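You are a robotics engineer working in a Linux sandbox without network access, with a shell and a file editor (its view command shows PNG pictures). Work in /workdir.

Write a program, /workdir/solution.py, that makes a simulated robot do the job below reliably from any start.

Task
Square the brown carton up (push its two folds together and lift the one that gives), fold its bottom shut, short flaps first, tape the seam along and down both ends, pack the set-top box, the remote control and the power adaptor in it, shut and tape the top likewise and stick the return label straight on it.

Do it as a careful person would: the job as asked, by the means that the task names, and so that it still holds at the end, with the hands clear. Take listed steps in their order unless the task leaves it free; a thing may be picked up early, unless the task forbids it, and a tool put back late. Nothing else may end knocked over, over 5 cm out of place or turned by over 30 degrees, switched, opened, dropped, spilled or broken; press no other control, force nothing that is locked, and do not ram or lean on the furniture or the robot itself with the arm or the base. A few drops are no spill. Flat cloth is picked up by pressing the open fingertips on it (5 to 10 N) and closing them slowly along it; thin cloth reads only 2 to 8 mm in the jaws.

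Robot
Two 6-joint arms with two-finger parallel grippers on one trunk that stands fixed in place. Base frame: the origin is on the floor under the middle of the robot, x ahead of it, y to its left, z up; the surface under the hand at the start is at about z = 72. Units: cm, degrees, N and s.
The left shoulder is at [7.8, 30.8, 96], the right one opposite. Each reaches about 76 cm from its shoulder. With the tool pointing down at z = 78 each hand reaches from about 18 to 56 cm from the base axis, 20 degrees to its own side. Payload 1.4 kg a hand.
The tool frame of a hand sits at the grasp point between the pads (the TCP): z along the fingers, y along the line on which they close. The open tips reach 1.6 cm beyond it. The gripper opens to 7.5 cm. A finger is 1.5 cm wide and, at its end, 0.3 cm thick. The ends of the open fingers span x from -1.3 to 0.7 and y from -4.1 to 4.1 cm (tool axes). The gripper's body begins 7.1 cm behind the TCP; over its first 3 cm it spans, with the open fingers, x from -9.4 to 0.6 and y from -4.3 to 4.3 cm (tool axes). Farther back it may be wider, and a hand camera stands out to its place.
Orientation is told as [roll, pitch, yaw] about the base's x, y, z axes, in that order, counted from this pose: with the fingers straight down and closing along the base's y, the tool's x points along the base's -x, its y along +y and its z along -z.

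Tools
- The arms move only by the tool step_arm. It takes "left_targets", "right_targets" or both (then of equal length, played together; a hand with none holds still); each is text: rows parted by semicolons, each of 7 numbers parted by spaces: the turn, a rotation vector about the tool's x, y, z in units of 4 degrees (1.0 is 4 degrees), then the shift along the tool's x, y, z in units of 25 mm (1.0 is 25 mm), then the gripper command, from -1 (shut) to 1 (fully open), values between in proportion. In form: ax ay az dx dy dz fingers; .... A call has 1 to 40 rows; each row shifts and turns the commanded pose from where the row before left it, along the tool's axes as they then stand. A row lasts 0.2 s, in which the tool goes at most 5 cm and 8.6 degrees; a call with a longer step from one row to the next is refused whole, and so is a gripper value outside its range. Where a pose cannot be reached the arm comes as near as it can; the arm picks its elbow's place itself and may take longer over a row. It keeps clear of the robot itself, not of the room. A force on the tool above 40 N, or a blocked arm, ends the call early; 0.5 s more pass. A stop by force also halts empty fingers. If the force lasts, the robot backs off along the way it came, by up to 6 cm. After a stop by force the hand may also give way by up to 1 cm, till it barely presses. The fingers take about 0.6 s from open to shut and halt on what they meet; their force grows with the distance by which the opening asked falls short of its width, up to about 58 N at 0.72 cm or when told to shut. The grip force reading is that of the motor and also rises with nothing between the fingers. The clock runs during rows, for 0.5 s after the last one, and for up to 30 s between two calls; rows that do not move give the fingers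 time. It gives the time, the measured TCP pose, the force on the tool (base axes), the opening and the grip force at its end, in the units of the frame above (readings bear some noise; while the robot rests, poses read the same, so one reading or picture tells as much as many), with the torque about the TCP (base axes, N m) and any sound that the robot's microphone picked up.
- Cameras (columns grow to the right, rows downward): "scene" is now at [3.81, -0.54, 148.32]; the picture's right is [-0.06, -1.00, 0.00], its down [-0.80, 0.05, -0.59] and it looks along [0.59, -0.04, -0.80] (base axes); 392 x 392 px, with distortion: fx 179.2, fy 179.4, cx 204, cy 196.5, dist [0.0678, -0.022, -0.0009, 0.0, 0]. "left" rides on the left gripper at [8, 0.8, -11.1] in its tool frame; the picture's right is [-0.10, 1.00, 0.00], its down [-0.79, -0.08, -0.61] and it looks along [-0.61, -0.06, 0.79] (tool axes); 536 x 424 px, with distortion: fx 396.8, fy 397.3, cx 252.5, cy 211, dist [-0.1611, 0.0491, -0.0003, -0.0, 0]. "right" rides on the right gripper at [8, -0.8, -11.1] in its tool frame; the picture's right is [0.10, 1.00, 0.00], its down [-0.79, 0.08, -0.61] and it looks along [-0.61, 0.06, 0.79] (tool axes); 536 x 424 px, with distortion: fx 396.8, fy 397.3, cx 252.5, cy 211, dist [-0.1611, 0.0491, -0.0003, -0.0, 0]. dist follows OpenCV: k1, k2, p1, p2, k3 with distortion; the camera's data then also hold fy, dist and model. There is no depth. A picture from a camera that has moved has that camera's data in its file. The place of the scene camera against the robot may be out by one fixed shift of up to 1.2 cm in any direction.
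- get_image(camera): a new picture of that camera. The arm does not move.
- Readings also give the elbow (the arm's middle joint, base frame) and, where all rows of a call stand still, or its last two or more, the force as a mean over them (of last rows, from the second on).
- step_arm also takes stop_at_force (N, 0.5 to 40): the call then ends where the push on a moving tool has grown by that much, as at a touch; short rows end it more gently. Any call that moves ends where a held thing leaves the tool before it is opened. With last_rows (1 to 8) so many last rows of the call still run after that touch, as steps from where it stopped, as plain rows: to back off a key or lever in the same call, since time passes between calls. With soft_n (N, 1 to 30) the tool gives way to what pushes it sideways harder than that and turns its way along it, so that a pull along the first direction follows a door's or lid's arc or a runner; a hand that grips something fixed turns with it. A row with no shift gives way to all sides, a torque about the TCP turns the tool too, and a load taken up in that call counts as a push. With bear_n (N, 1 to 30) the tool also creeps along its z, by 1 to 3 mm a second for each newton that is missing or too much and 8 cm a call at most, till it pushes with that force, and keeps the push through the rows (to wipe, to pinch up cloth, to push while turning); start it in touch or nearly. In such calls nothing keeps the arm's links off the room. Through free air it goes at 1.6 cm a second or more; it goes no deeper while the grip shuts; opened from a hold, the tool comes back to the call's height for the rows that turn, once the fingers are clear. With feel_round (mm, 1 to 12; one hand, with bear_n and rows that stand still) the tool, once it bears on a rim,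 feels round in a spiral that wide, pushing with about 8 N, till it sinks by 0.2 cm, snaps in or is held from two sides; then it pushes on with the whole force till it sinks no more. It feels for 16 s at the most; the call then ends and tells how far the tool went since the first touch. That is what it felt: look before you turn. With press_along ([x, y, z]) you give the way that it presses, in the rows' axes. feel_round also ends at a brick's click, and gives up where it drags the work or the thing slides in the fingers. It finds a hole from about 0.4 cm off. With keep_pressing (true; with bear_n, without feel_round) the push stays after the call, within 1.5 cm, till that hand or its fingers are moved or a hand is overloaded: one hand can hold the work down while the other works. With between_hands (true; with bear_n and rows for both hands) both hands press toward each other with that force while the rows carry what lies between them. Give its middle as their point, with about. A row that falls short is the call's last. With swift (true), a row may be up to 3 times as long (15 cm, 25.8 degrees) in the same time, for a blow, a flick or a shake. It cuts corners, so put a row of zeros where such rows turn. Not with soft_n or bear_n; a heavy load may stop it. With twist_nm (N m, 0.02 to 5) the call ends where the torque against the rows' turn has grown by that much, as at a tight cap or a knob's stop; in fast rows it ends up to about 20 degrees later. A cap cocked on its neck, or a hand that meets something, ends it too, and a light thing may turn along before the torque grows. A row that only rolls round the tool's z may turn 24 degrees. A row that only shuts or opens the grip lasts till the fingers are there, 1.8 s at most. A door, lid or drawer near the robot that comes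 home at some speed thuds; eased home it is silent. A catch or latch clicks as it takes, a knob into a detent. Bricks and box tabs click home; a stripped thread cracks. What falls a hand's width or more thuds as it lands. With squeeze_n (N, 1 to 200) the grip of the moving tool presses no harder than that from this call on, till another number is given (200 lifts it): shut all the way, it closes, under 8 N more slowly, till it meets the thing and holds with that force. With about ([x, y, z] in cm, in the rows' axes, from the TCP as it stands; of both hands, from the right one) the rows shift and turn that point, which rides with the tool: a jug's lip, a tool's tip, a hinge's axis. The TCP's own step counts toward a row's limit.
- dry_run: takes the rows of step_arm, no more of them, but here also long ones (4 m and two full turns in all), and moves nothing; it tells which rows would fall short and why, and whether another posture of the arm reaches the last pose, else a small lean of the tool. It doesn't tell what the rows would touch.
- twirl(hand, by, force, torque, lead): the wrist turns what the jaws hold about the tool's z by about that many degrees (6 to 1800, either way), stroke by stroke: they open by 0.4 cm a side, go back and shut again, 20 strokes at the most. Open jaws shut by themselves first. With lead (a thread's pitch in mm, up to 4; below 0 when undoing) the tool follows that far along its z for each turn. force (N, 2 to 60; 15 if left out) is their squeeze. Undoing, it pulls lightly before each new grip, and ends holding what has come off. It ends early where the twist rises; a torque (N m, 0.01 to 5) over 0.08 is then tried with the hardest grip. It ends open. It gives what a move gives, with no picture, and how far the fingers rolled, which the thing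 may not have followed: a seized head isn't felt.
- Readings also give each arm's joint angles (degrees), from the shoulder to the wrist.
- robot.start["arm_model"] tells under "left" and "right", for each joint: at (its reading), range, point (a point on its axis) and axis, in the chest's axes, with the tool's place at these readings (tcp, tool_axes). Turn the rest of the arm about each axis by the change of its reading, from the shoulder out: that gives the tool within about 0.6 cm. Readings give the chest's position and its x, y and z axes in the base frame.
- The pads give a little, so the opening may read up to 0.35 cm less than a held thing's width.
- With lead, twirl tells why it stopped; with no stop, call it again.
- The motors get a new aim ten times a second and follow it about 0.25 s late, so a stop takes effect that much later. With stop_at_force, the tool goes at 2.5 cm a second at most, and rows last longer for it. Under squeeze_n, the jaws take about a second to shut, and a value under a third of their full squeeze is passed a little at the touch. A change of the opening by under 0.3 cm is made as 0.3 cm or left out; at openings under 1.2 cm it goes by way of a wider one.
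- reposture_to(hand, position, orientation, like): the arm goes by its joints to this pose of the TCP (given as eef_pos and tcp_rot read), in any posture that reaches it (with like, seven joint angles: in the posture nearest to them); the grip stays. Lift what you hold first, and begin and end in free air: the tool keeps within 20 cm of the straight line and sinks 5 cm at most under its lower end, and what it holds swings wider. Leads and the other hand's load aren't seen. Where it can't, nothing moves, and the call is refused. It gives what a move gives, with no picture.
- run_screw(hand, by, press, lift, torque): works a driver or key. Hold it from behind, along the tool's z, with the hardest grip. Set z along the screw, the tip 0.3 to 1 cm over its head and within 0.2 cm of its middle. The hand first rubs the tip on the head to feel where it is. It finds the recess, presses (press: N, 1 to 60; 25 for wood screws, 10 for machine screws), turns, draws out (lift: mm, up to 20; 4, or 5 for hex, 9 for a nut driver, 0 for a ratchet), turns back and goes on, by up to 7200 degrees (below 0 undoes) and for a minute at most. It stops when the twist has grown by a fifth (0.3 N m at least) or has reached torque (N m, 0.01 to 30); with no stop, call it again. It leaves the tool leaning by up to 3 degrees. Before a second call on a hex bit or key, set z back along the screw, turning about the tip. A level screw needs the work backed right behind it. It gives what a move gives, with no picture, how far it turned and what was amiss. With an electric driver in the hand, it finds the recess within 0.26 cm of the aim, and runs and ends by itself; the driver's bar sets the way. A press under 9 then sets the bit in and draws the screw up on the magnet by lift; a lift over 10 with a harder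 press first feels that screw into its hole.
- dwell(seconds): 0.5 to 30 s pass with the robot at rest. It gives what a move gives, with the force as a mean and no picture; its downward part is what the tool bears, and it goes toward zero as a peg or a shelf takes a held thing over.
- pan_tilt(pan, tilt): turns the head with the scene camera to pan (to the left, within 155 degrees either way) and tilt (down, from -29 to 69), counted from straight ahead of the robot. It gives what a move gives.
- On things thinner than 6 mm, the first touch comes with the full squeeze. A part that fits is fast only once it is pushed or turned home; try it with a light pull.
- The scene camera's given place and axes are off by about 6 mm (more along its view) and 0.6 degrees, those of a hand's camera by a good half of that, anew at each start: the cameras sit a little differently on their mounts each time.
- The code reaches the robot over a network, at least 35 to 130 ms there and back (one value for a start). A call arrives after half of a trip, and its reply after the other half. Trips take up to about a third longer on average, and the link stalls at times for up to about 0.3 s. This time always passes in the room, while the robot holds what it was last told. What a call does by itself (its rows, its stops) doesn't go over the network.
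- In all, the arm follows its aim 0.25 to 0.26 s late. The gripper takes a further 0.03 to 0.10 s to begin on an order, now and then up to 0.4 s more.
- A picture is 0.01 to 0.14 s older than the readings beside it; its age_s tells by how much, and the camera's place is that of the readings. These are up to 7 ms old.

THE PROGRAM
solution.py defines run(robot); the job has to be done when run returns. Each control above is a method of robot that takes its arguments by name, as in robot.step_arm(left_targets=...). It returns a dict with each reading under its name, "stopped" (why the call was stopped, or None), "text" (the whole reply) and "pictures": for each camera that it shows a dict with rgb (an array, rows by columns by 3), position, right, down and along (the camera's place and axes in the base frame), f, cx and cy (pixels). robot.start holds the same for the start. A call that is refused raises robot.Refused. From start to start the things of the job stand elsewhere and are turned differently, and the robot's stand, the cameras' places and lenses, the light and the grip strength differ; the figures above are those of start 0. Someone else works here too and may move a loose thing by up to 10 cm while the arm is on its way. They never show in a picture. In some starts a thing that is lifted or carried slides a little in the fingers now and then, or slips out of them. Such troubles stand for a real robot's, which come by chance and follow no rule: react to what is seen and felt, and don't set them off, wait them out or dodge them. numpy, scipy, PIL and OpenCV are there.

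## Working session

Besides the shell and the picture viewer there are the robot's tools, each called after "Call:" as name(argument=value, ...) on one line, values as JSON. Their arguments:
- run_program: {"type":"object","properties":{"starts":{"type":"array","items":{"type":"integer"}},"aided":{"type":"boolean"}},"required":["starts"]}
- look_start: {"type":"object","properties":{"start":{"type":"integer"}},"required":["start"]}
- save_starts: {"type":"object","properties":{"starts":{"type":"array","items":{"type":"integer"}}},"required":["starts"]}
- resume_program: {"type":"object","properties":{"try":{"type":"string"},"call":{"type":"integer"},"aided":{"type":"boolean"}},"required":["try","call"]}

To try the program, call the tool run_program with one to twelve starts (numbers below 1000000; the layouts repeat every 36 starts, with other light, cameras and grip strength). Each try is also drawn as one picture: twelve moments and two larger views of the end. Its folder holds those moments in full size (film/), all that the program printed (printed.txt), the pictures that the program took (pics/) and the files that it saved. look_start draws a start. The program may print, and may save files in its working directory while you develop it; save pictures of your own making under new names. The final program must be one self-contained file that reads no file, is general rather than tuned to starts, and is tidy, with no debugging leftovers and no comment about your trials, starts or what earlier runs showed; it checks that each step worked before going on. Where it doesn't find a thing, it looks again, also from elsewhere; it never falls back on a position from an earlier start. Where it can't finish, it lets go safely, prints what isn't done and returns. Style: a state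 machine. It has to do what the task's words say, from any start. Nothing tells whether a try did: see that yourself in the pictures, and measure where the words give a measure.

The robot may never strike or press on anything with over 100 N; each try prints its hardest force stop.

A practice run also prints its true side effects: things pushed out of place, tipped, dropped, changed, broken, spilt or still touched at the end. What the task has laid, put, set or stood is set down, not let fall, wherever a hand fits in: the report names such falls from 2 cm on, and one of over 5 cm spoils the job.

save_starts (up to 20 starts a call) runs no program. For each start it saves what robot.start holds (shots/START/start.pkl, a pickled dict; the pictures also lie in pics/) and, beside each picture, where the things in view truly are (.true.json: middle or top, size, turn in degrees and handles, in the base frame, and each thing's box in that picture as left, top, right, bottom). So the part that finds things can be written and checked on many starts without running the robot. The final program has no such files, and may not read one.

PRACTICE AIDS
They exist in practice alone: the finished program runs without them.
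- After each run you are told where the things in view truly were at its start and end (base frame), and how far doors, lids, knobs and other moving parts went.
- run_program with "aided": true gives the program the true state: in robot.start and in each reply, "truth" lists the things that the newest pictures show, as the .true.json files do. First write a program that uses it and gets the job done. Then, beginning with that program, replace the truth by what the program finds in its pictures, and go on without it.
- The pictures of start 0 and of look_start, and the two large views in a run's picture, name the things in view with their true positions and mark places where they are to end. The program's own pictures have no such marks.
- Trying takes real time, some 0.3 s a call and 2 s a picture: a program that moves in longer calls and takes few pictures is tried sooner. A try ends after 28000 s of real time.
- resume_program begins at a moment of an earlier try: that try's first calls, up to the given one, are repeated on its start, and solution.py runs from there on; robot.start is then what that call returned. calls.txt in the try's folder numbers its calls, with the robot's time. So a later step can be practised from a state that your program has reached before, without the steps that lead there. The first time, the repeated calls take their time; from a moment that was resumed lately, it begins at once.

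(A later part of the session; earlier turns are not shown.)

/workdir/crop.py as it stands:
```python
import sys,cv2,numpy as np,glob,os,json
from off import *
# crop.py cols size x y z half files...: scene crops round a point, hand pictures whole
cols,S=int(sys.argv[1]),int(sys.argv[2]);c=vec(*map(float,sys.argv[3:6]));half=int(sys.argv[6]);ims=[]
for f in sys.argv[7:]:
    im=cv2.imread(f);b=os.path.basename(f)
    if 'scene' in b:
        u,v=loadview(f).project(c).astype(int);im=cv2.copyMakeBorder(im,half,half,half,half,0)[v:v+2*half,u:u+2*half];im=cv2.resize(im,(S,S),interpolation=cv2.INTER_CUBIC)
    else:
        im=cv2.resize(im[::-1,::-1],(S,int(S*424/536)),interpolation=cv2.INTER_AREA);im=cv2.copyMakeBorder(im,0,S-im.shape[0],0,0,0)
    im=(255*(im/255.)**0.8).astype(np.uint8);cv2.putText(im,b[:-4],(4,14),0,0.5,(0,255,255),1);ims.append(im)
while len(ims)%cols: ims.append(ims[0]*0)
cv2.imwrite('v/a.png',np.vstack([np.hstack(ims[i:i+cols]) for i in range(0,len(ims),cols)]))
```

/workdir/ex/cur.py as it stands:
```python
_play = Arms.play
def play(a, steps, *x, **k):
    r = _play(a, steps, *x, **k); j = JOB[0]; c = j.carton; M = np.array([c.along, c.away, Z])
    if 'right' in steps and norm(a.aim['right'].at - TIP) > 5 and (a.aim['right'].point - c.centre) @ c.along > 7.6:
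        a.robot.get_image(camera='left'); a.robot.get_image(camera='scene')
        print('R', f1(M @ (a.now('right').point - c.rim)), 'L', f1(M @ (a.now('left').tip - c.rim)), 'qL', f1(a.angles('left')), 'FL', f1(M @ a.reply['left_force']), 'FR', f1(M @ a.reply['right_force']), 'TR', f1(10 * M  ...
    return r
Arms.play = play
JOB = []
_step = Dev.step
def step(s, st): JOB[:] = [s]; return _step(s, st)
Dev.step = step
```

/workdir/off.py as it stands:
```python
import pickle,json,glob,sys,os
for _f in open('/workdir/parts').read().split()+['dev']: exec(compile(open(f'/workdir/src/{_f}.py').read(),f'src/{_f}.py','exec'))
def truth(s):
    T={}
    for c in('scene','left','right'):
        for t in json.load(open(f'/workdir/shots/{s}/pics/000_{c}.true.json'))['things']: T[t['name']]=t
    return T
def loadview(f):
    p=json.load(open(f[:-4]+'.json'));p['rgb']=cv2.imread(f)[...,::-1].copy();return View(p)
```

Call:
resume_program(try="125_start4", call=203, aided=true)

```text
start 4: the program ran to its end; ended at 438 s after 73 calls; force stops 0; side effects: rt carton back bottom is still touched; rt gun is still touched; picture: runs/132_start4/film.png
truly, at the start (base frame, cm): brown carton middle [49.0, -8.7, 72.2], turned -90.0 degrees; set-top box middle [35.7, 9.8, 73.4], turned -129.0 degrees; brown carton inside top [44.8, -8.7, 79.8], turned -90.0 degrees; remote control middle [52.6, 22.4, 73.0], turned 11.0 degrees; power adaptor middle [46.5, 7.4, 73.5], turned -59.0 degrees; return label middle [63.8, 12.8, 79.5], turned -90.0 degrees; brown carton front bottom flap middle [40.4, -8.7, 72.2], turned to 0.0 degrees (shut 90.0, open 0.0); brown carton left bottom flap middle [40.8, -5.2, 72.8], turned to 0.0 degrees (shut 90.0, open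 0.0); brown carton back bottom flap middle [40.4, -23.7, 73.1], turned to 0.0 degrees (shut 90.0, open 0.0); brown carton left wall middle [49.0, -5.2, 72.8], turned to 2.0 degrees (shut 90.0, open 0.0); brown carton back wall middle [49.0, -23.7, 73.1], turned to 178.0 degrees (shut 90.0, open 0.0); brown carton front top flap middle [57.6, -8.7, 72.2], turned to 0.0 degrees (shut 90.0, open 0.0); brown carton left top flap middle [57.2, -5.2, 72.8], turned to 0.0 degrees (shut 90.0, open 0.0); brown carton back top flap middle [57.6, -23.7, 73.1], turned to 0.0 degrees (shut 90.0, open 0.0); blue tape gun middle [53.4, -46.8, 74.9], turned 10.0 degrees; label feeder middle [67.1, 12.8, 75.7], turned -90.0 degrees
truly, at the end (base frame, cm): brown carton middle [41.3, -19.3, 84.4], turned -45.0 degrees; brown carton inside top [46.7, -13.8, 88.6], turned -45.0 degrees; brown carton left bottom flap middle [41.6, -9.0, 88.8], turned to 90.2 degrees (shut 90.0, open 0.0); blue tape gun middle [35.4, -3.0, 103.9], turned -56.0 degrees; brown carton left wall middle [39.0, -6.2, 84.4], turned to 87.4 degrees (shut 90.0, open 0.0); brown carton back bottom flap middle [49.9, -11.5, 89.2], turned to 90.3 degrees (shut 90.0, open 0.0); brown carton back wall middle [52.5, -8.8, 84.4], turned to 92.5 degrees (shut 90.0, open 0.0); brown carton front bottom flap middle [44.0, -16.6, 89.2], turned to 90.2 degrees (shut 90.0, open 0.0); brown carton left top flap middle [39.0, -6.2, 76.1], turned to -0.0 degrees (shut 90.0, open 0.0); brown carton back top flap middle [52.3, -9.0, 75.8], turned to 4.8 degrees (shut 90.0, open 0.0)
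truly, parts that move: brown carton front bottom flap turns from 90 (shut) to 0 (open) degrees: 0 at the start, 0 to 90.3 on the way, 90.2 at the end; brown carton left bottom flap turns from 90 (shut) to 0 (open) degrees: 0 at the start, 0 to 90.3 on the way, 90.2 at the end; brown carton back bottom flap turns from 90 (shut) to 0 (open) degrees: 0 at the start, 0 to 90.3 on the way, 90.3 at the end; brown carton left wall turns from 90 (shut) to 0 (open) degrees: 2 at the start, 2 to 87.5 on the way, 87.4 at the end; brown carton back wall turns from 90 (shut) to 0 (open) degrees: 178 at the start, 92.5 to 178 on the way, 92.5 at the end; brown carton front top flap turns from 90 (shut) to 0 (open) degrees: 0 at the start, -0.8 to 2 on the way, -0.8 at the end; brown carton left top flap turns from 90 (shut) to 0 (open) degrees: 0 at the start, 0 to 0 on the way, -0 at the end; brown carton back top flap turns from 90 (shut) to 0 (open) degrees: 0 at the start, 0 to 4.8 on the way, 4.8 at the end
R 7.2 -0.3 1.3 L 8.2 5.0 -0.1 qL 28.8 64.6 31.7 77.5 39.8 -43.3 FL 1.2 1.7 19.1 FR -0.7 -1.1 4.3 TR 1.7 -1.6 -0.1
R 7.5 -0.0 1.3 L 8.2 5.0 -0.1 qL 28.8 64.5 31.8 77.4 39.8 -43.3 FL 2.4 -0.0 19.5 FR -0.9 -0.3 5.1 TR 1.1 -3.1 0.3
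R 8.1 0.0 1.3 L 8.2 5.0 -0.1 qL 28.8 64.5 31.8 77.4 39.8 -43.3 FL 1.6 -0.2 18.8 FR 0.0 1.3 4.1 TR 2.0 -4.1 -1.2
R 8.5 -0.1 1.3 L 8.2 5.0 -0.1 qL 28.8 64.6 31.8 77.5 39.8 -43.3 FL 0.6 -0.6 20.2 FR -4.6 -2.1 2.9 TR -1.6 1.1 3.0
R 8.7 -0.7 1.4 L 8.2 5.1 -0.1 qL 28.6 64.8 31.2 77.8 39.8 -43.4 FL 1.8 -0.0 19.3 FR -9.0 -7.0 -1.5 TR -2.6 6.0 3.1
#273 right the arm would meet the other arm; short by; R 9.0 -1.4 1.5 L 8.2 5.4 -0.1 qL 28.3 64.8 31.3 77.7 39.7 -43.4 FL 1.2 0.3 18.6 FR -11.7 -8.8 -3.8 TR -4.3 6.8 3.9
tape: the gun has met something
gave up
203 tape: T1 @46,-14,134 e[0.2 0.3 0.0 -1.5] w87/90 f90,-,90,90
Not done: shut and tape its bottom
```

```bash
cd /workdir && d=runs/132_start4/pics; python crop.py 3 420 36 -2 98 60 $(ls $d/*left.png | tail -4|sed -n '1p;3p;4p') $(ls $d/*scene.png | tail -4|sed -n '1p;3p;4p')
```

```text
(no output)
```

View /workdir/v/a.png

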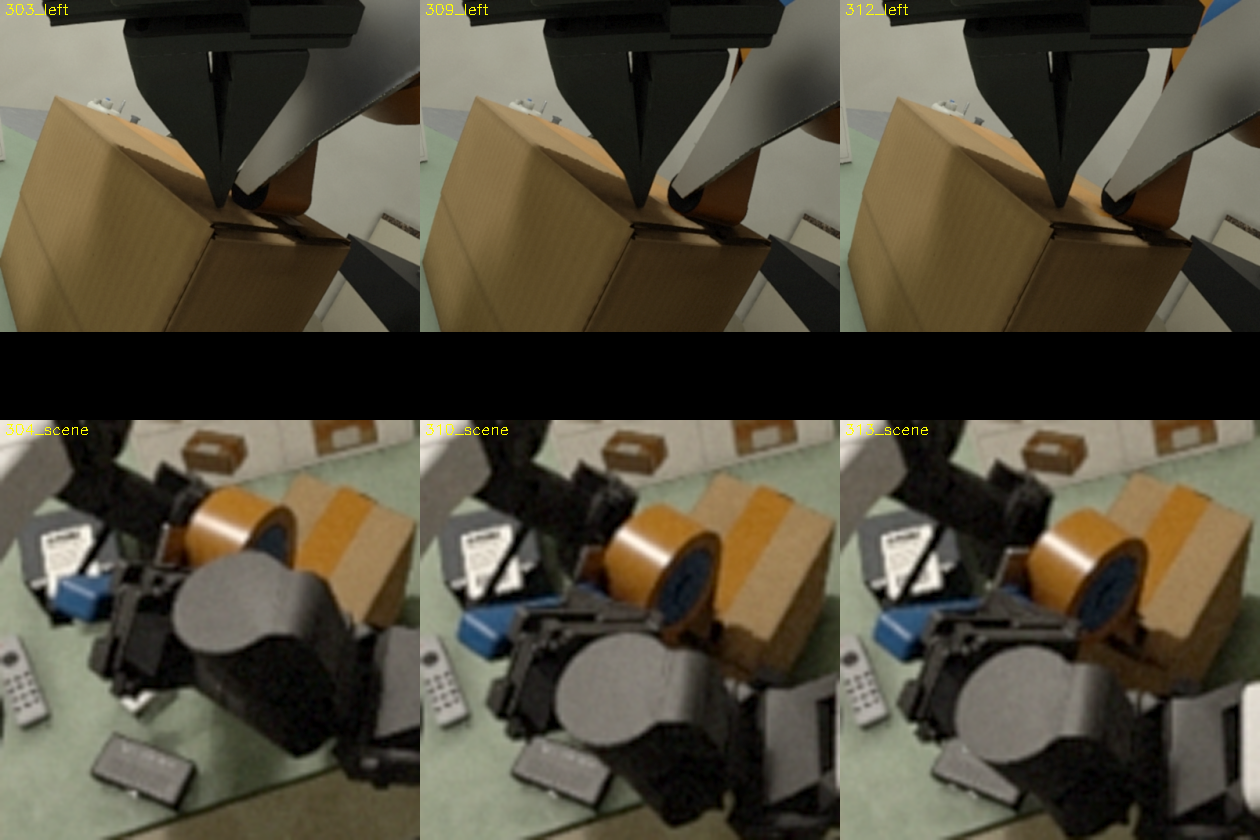

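```bash
cd /workdir && rm -f ex/cur.py && wc -l src/*.py && cat mk.sh && cat src/job.py
```

```text
   164 src/arms.py
   133 src/bench.py
   130 src/body.py
   213 src/cam.py
   238 src/core.py
   138 src/dev.py
   118 src/eyes.py
   388 src/job.py
   219 src/moves.py
   188 src/plans.py
   322 src/things.py
   183 src/ways.py
  2434 total
#!/bin/bash
# mk.sh 'python lines' [runs/DIR:call ...]
(for f in $(cat parts) dev; do cat src/$f.py; done; [ -f ex/cur.py ] && cat ex/cur.py; echo "$1") > solution.py; shift
for m in "$@"; do d=$(ls -d runs/${m%%:*}); n=${m##*:}; t=$(grep "^$n " $d/calls.txt | cut -d" " -f2); echo "RESUME.append(($t, $n, '$(base64 -w0 $d/mark_$n.pkl)'))" >> solution.py; done
python -c "import ast;ast.parse(open('solution.py').read())"


# ---------------------------------------------------------------- the job

class Job(Handler):
    """Each state does one step, checks it and returns the next state."""

    WORK_YAWS, TAPE_YAWS, LABEL_YAWS = (95, 85, 105), (136, 130, 142, 124), (130, 115, 145, 100)
    FOLD_HEIGHTS = (0.96, 0.9, 0.78, 1.02, 0.85, 0.68)
    MOST_VISITS = {"make_room": 12, "square": 12, "tumble": 12, "pack": 14}

    def __init__(self, robot):
        super().__init__(robot)
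        self.visits = collections.Counter()

    def survey(self):
        self.rest()
        self.arms.reply = self.arms.robot.pan_tilt(pan=-18, tilt=58)
        views = self.views()
        self.table = Table(views[0])
        for thing in self.things():
            self.locate(thing, views)
        flat = self.eyes.calibrate(self.carton, self.obstacles() + [Block.between((0, -200, 0), (200, 200, TABLE + 8))])
        if flat is None:
            raise Trouble("the cameras do not agree")
        self.carton, views = flat, self.views()
        self.table = Table(views[0])
        for thing in self.things()[1:]:
            self.locate(thing, views)
        self.taping = [Grasp("right", *next(self.gun.holds()))]
        self.parking = vec(self.table.front + 22, self.table.right, 0)
        return self.stow_gun

    def shift_gun(self, wanted, ideal):
        self.rest()
        self.look_round()
        plan = self.plan_relay(self.gun, wanted, ideal)
        if plan is None:
            raise Trouble("the tape gun is out of reach")
        self.pick(self.gun, plan[0])
        self.gun_home = self.gun_home or self.gun.but()
        self.put("right", plan[1])

    def stow_gun(self):
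        """Lays the gun far back at the table's right end, out of the way of the flat carton."""
        self.shift_gun([Grasp("right", *hold) for hold in self.gun.holds()], vec(80, self.table.right - 10, 0))
        return self.make_room

    def fetch_gun(self):
        """Lays the gun ready, turned so that it can be taken for taping."""
        self.shift_gun(self.taping, self.parking)
        self.rest()
        return self.fold_short

    def make_room(self):
        """Drags the flat carton to where both hands get at its folds."""
        self.rest()
        self.look_round()
        flat = self.carton

        def cost(place):
            return 0.5 * abs(place.at[0] - 43) + 0.3 * abs(place.at[1] + 21) + 0.3 * abs(place.yaw + 90)

        def spares(place):
            yield 2.5 + min(self.space(flat, flat.towards(place, k / 6)) for k in range(1, 6))
            yield self.plan_squaring(place)[1]

        goal, spare = best_of(self.places(flat, np.arange(37, 56, 3), np.arange(-42, -12, 2), (-90, -82, -98), cost, 1), spares, 1.9)
        if self.plan_squaring(flat)[1] > np.clip(spare - 1, 0.2, 0.6) and (goal is None or cost(flat) < cost(goal) + 4):
            return self.square
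        if spare < 0.9 and self.clear_area(flat.but(at=vec(max(43, self.table.front + 12), self.table.left - 46, 0), yaw=-90)):
            return self.make_room
        if goal is None:
            raise Trouble("there is no room to square the carton up")
        goal = flat.towards(goal, min(1, 50 / abs(goal.yaw - flat.yaw + 1e-6)))
        pairs = [{"left": -point, "right": point} for point in (11 * X, vec(9, -8, 0), vec(9, 8, 0), -9 * Y, 9 * Y)]
        self.drag(flat, goal, best_of(pairs, lambda points: [self.plan_drag(flat, goal, points)[1]], 1.0)[0], 6)
        return self.make_room

    def square(self):
        """Pushes the folds together, lifts the one that gives and bends the walls past square, as they spring back.

        The carton opens only under a push right at its creases, so each try takes the fold at another height."""
        arms, flat = self.arms, self.carton
        self.look_round()
        pitch, spare = self.plan_squaring(flat)
        if spare < 0:
            return self.make_room
        raised = dict.fromkeys(SIDE, 0.0)

        def stop(angle, push=0.0, down=0.0, off=0.0, up=0.0):
            return {hand: squaring_aim(hand, flat, pitch[hand], angle, push, down).but((raised[hand] + up) * Z - SIDE[hand] * off * heading(flat.yaw))
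                    for hand in SIDE}

        def squeeze(*rows):
            self.through([stop(*row) for row in rows], speed=1, hold=1)
            if arms.lag("left") + arms.lag("right") < -3:
                raise Trouble("a finger has slipped off its fold")
            return norm(arms.now("left").tip - arms.now("right").tip)

        self.come_to(flat, stop(2, off=1.3, up=5))
        along = heading(flat.yaw)
        self.go(stop(2, off=1.3, up=1.3), speed=2)
        arms.settle(*SIDE)
        self.go({hand: aim.but((TABLE - 0.1 - aim.tip[2]) * Z, push=-2.5 * Z) for hand, aim in stop(2, off=1.3).items()}, speed=0.7, hold=1)
        raised = {hand: arms.now(hand).tip[2] - TABLE - 0.2 for hand in SIDE}
        if max(map(abs, raised.values())) > 0.9:
            raise Trouble("a finger has come down on something")
        height = arms.now("right").tip[2] + self.FOLD_HEIGHTS[self.visits["square"] % len(self.FOLD_HEIGHTS)]
        flat.at = flat.at - 1.3 * along
        self.go({"right": [stop(2, off=off, up=-0.3)["right"] for off in (2.6, -0.2)]}, speed=0.7)
        for _ in range(6):
            self.go({"right": [stop(2, off=off)["right"] for off in (0.6, 0.6, -0.2)]}, speed=0.5)
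            error = arms.now("right").tip[2] - height
            if abs(error) < 0.08:
                break
            raised["right"] -= 0.8 * error
        squeeze((2, 3), (2, 8))
        span = squeeze((2, 12))
        if squeeze((3, 17), (9, 17), (20, 14), (36, 12)) > span - 0.9:
            squeeze((20, 10), (2, 8), (2, 2))
            raise Trouble("the fold does not give")
        squeeze((50, 8), (70, 6), (82, 5, 3), (92, 3, 8))
        self.go({"left": [stop(2, off=off, up=up)["left"] for off, up in ((0, 0), (2, 1.5), (13.5, 6))]}, speed=2)
        self.go({"right": [stop(*row)["right"] for row in ((100, 2, 8), (110, 1, 7), (122, 0, 6), (135, 0, 6), (146, 0, 6))]}, speed=1)
        arms.dwell(15)
        self.go({"right": [stop(angle, off=off, up=off)["right"] for angle, off in ((138, 0), (124, 0.2), (110, 0.7), (97, 1.4), (85, 2.2))]}, speed=1.5)
        squared = Carton(flat.at - 7.5 * along, flat.yaw + 180).but(known=True)
        self.carton = squared.but()
        self.rest()
        self.look_round([squared, flat])
        if isinstance(self.carton, FlatCarton):
            raise Trouble("the carton has fallen flat again")
        return self.tumble

    def tumble(self):
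        """Looks how the carton lies, and tips it a quarter turn away from the robot unless the right end is up."""
        carton = self.carton
        if not carton.taped:
            self.look_round([carton.but(tumbles=k) for k in (0, 1)])
        else:
            tumbles = ("taped", "plain", "open").index(carton.top_in(self.look_round())) + 1
            self.look_round([carton.but(tumbles=tumbles, skew=0.0, flaps=np.full(4, 90.0 * (tumbles == 1)))])
        if carton.tumbles == (3 if carton.taped else 1):
            return self.pack if carton.taped else self.fetch_gun

        def tumble_room(place):
            return self.plan_clamp(place, place.tumbled())[1]

        def short_room(place):
            return self.plan_folding(place, SHORT_FLAPS)[1]

        next_room = (short_room, tumble_room, self.packing_room)[carton.tumbles]
        goal, _ = self.plan_station(carton.tumbled(), self.WORK_YAWS, next_room)
        if goal is None or self.plan_clamp(carton, goal)[1] < 0.2:
            self.make_ready(self.WORK_YAWS, tumble_room)
            goal, _ = self.plan_station(carton.tumbled(), self.WORK_YAWS, next_room)
        if goal is None:
            raise Trouble("there is no room to turn the carton")
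        self.lead(goal)
        return self.tumble

    def fold_short(self):
        self.look_round()
        self.make_ready(self.WORK_YAWS, lambda place: self.plan_folding(place, SHORT_FLAPS)[1])
        bent_before = self.carton.flaps[:2].any()
        return self.fold_long if self.fold(SHORT_FLAPS, SHORT_FOLD) == SHORT_FOLD[-1][0] or bent_before else self.fold_short

    def fold_long(self):
        """A long flap that will not start down is barred by a short one, which then has to be bent farther."""
        self.look_round()
        self.make_ready(self.TAPE_YAWS, lambda place: min(self.plan_taping(place)[2], self.plan_folding(place, LONG_FLAPS)[1]))
        angle = self.fold(LONG_FLAPS, LONG_FOLD)
        return self.tape if angle == LONG_FOLD[-1][0] else self.fold_long if self.carton.flaps[2] > 20 else self.fold_short

    def tape(self):
        """Runs the gun up one end wall, along the seam and down the other, while the left hand holds the flaps down."""
        arms, carton = self.arms, self.carton
        self.look_round()
        self.make_ready(self.TAPE_YAWS, lambda place: self.plan_taping(place)[2])
        self.take(self.gun, self.taping, self.parking)
        straddle, steady, spare = self.plan_taping(carton)
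        if spare < -1:
            raise Trouble("there is no room for taping")
        shift = np.zeros(3)

        def roll(*rows):
            """Tape is laid only along a straight line, so the roller goes in short steps and is steered after each."""
            arms.heard = ""
            for row in rows:
                start, goal = arms.aim["right"].but(-shift), roller_aim(carton, *row)
                count = math.ceil(max(norm(goal.point - start.point) / 2.1, norm(rotvec(start.R.T @ goal.R)) / 7.5, 0.1))
                for k in range(1, count + 1):
                    arms.move({"right": start.towards(goal, k / count).but(shift)}, speed=0.7)
                    if arms.reply["stopped"] or "out of reach" in arms.reply["text"]:
                        raise Trouble("the gun has met something")
                    shift[:] -= np.clip((arms.now("right").point - carton.at) @ carton.away, -0.6, 0.6) * carton.away
            self.check_hold("right")
            return arms.heard

        def bear(*rows):
            """Ends with the roller pressed on a face, which from then on counts as lying where it was met."""
            heard = roll(*rows, rows[-1])
            shift[:] -= np.clip(arms.lag("right"), -2.2, 2.2) * unit(arms.aim["right"].push)
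            return heard

        arms.travel({"right": roller_aim(carton, -17, 3, -10)}, self.obstacles())
        self.come_to(carton, {"left": straddle_aim(carton, straddle, 7.5)})
        self.go({"left": straddle_aim(carton, straddle, 6), "right": roller_aim(carton, *TAPE_START[0])}, speed=1.5)
        arms.settle(*SIDE)
        self.go({"left": [straddle_aim(carton, straddle, up, push) for up, push in ((3.7, 2), (2.2, 7), (0.7, 12), (0.5, 16))]}, speed=1)
        if "rip" not in bear(*TAPE_START[1:]) + bear(*TAPE_UP):
            raise Trouble("the tape has not stuck to the end wall")
        roll(*TAPE_ON)
        left = arms.aim["left"]
        self.go({"left": [left.slack(), left.slack(3 * Z + 2 * carton.along, 0)]}, speed=1)
        arms.travel({"left": steady_aim(carton, steady, 3)}, self.obstacles(carton) + [carton.body()])
        arms.settle("left")
        self.go({"left": steady_aim(carton, steady, 0, 16)}, speed=1)
        bear(*TAPE_DOWN)
        up = TAPE_DOWN[-1][1]
        for _ in range(6):
            rest = arms.now("right").point[2] - shift[2] - carton.height - TAIL
            if rest < 0.3:
                break
            up -= min(0.7 * rest + 0.1, 1.2)
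            roll((12.4, up, 49, -4.5, 1))
        if not any("snap" in roll((12.4, up, lean, -4, 1)) for lean in (42, 36, 29, 21)):
            print("the blade was not heard to cut")
        arms.move({"right": [roller_aim(carton, *row).but(shift) for row in TAPE_OFF[:2]]}, speed=0.7)
        arms.move({"left": [steady_aim(carton, steady, 0), steady_aim(carton, steady, 5).but(3 * carton.away)]}, speed=1)
        arms.move({"right": [roller_aim(carton, *row).but(shift) for row in TAPE_OFF[2:]]}, speed=1.5)
        return self.check_tape

    def check_tape(self):
        """Lays the gun down and looks at the seam."""
        carton = self.carton
        if "right" in self.held:
            self.put("right", self.gun)
        self.rest()
        view = self.look_round([carton.but(flaps=np.full(4, 90.0)), carton.but()])
        if carton.flaps.min() < 90 or carton.taped_share(view) < 1:
            print("the tape does not run all along the seam")
            return self.tape
        return self.tumble if carton.tumbles == 1 else self.peel

    def packing_room(self, place):
        return min(self.packing_grasps(self.items[0], place)[1] + 0.3, self.plan_folding(place, SHORT_FLAPS)[1])

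    def pack(self):
        """Lowers the next item into the carton."""
        arms, carton = self.arms, self.carton
        item = next((item for item in self.items if item.floor == TABLE), None)
        self.rest()
        if item is None:
            return self.fold_short
        self.look_round()
        self.locate(item, self.views())
        self.make_ready(self.WORK_YAWS, self.packing_room)
        hand = self.take(item, self.packing_grasps(item, carton)[0], vec(38, 2, 0))
        grasp = self.held[hand][1]
        place, lean, _ = self.plan_packing(item, grasp, carton)
        self.come_to(carton, {hand: packing_way(grasp, place, carton, lean)[0]})
        self.check_hold(hand)
        place, lean, _ = self.plan_packing(item, grasp, carton)
        way = packing_way(grasp, place, carton, lean)
        for aim in way[:-1]:
            self.go({hand: aim}, speed=1.5)
            arms.settle(hand, tries=1)
        self.go({hand: way[-1].but(-0.3 * Z)}, speed=0.6)
        self.release(hand, place, item.width + 0.9)
        self.go({hand: packing_way(grasp, place, carton, lean, item.width + 0.9)[-2::-1]}, speed=1.5)
        return self.pack

    def peel(self):
        """Pinches the label's free end and draws it off the feeder."""
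        arms, feeder = self.arms, self.feeder
        self.rest()
        self.look_round()
        self.make_ready(self.LABEL_YAWS, lambda place: min(self.plan_labelling(place)[-1], self.home_room(place)))
        self.come_to(feeder, {"left": self.eyes.lookouts("left", feeder.point(0 * X), self.obstacles(), 1, (20, 38), (28, 80))[0]})
        R, *self.laying, spare = self.plan_labelling(self.carton)
        if spare < -0.8:
            raise Trouble("the label is out of reach")
        arms.grip("left", 2.5)
        arms.travel({"left": peeling_aim(feeder, R, 5, 2.5)}, self.obstacles())
        self.check_unmoved(feeder)
        self.go({"left": peeling_aim(feeder, R, 2.5, 2.5)}, speed=1)
        arms.settle("left")
        for back in (0, 0.6):
            self.go({"left": peeling_aim(feeder, R, back, 2.5)}, speed=0.5)
            arms.settle("left")
            arms.grip("left", 0)
            if arms.opening("left") < 0.2:
                break
            arms.grip("left", 2.5)
        else:
            raise Trouble("the fingers catch the feeder's lip")
        self.go({"left": peeling_aim(feeder, R, 9.5)}, speed=0.7)
        feeder.shows = False
        arms.load["left"] = Load(placed(Block(4.5 * unit(R[:, 2] * (1, 0, 1)), (8, 6, 3)).balls(3), TIP, R.T))
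        return self.stick

    def stick(self):
        """Lays the label on the carton, sets it straight, tacks its far end down and lets go of the near one."""
        arms, (laying, across, pressing) = self.arms, self.laying
        hover = label_place(self.carton, across)
        self.come_to(self.carton, {"left": laying_aim(hover, laying, 8), "right": dab_aim(hover, pressing, 5, up=9)})
        place = label_place(self.carton, across)
        self.label, aim, arms.load["left"] = place.but(raised=1.5), place, Load()
        for _ in range(3):
            self.go({"left": laying_aim(aim, laying, 6)}, speed=1)
            arms.settle("left")
            self.go({"left": [laying_aim(aim, laying, up) for up in (4, 3, 2, 1)]}, speed=0.5)
            if not self.spot(self.label, self.views("right"), within=6):
                self.go({"left": laying_aim(aim, laying, 8)}, speed=1)
                return self.peel
            if abs(self.label.yaw - place.yaw) < 2.5 and abs((self.label.at - place.at) @ self.carton.away) < 0.6:
                break
            self.go({"left": [laying_aim(aim, laying, up) for up in (2, 4, 6)]}, speed=0.7)
            twist = place.yaw - self.label.yaw
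            aim = aim.but(at=place.at + turn(Z, twist) @ (aim.at - self.label.at), yaw=aim.yaw + twist)
        self.go({"right": dab_aim(self.label, pressing, 4, up=2)}, speed=1.5)
        arms.settle("right")
        self.go({"right": dabs(self.label, pressing, (4, 2.4, 0.6), (0,))[:-2]}, speed=1)
        self.go({"left": laying_aim(aim, laying, 1, 1.0)}, hold=3)
        self.go({"left": laying_aim(aim, laying, 1.3, 1.0, 3)}, speed=0.4)
        self.go({"left": laying_aim(aim, laying, 5, 1.0, 5), "right": dab_aim(self.label, pressing, 0.6, up=2)}, speed=1)
        self.label.raised = 0.0
        return self.press

    def press(self):
        """Presses the label on all over."""
        pressing = self.laying[2]
        self.rest("left")
        self.come_to(self.label, {"right": dab_aim(self.label, pressing, 4, up=8)})
        self.go({"right": dab_aim(self.label, pressing, 0, up=2)}, speed=1.5)
        self.go({"right": dabs(self.label, pressing, (0, -1.4, -2.8, -4.2, 1.4, 2.8, 4.2), (0, 2, -2))}, speed=1.2)
        self.go({"right": dab_aim(self.label, pressing, 4, up=8)}, speed=2)
        self.look_closely(self.label, "right")
        if abs(wrap(self.label.yaw - self.carton.yaw, 180)) > 6:
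            print("the label sits askew")
        self.label.pressed = True
        self.rest()
        return self.return_gun

    def return_gun(self):
        self.look_round()
        self.make_ready(self.LABEL_YAWS, self.home_room)
        home = self.gun_home
        wanted = [grasp for grasp in (Grasp("right", *hold) for hold in self.gun.holds()) if self.grasp_room(grasp, self.gun, home) > 0.2]
        self.put(self.take(self.gun, wanted, self.parking), home)
        self.gun_home = None
        self.rest()
        return None

    def undone(self):
        """The parts of the job that are still to do."""
        carton, squared = self.carton, isinstance(self.carton, Carton)
        parts = {"square the carton up": squared, "shut and tape its bottom": squared and carton.taped,
                 **{f"pack the {item.name}": item.floor > TABLE for item in self.items},
                 "shut and tape its top": squared and carton.tumbles == 3 and carton.flaps.min() == 90,
                 "stick the label on": self.label is not None and self.label.pressed, "put the tape gun back": self.gun_home is None}
        return [part for part, done in parts.items() if not done]

    def step(self, state):
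        """Runs a state. After trouble the hands let go, and the same state comes again."""
        troubles = (Trouble, self.arms.robot.Refused)
        try:
            return state()
        except troubles as trouble:
            print(f"{state.__name__}: {trouble}")
        try:
            self.let_go()
        except troubles as trouble:
            print(f"letting go: {trouble}")
        return state

    def run(self, state):
        while state is not None and self.visits[state.__name__] < self.MOST_VISITS.get(state.__name__, 6):
            self.visits[state.__name__] += 1
            state = self.step(state)
        print("Not done: " + ", ".join(self.undone()) if self.undone() else "The carton is packed, taped and labelled.")


def run(robot):
    job = Job(robot)
    job.run(job.survey)
```

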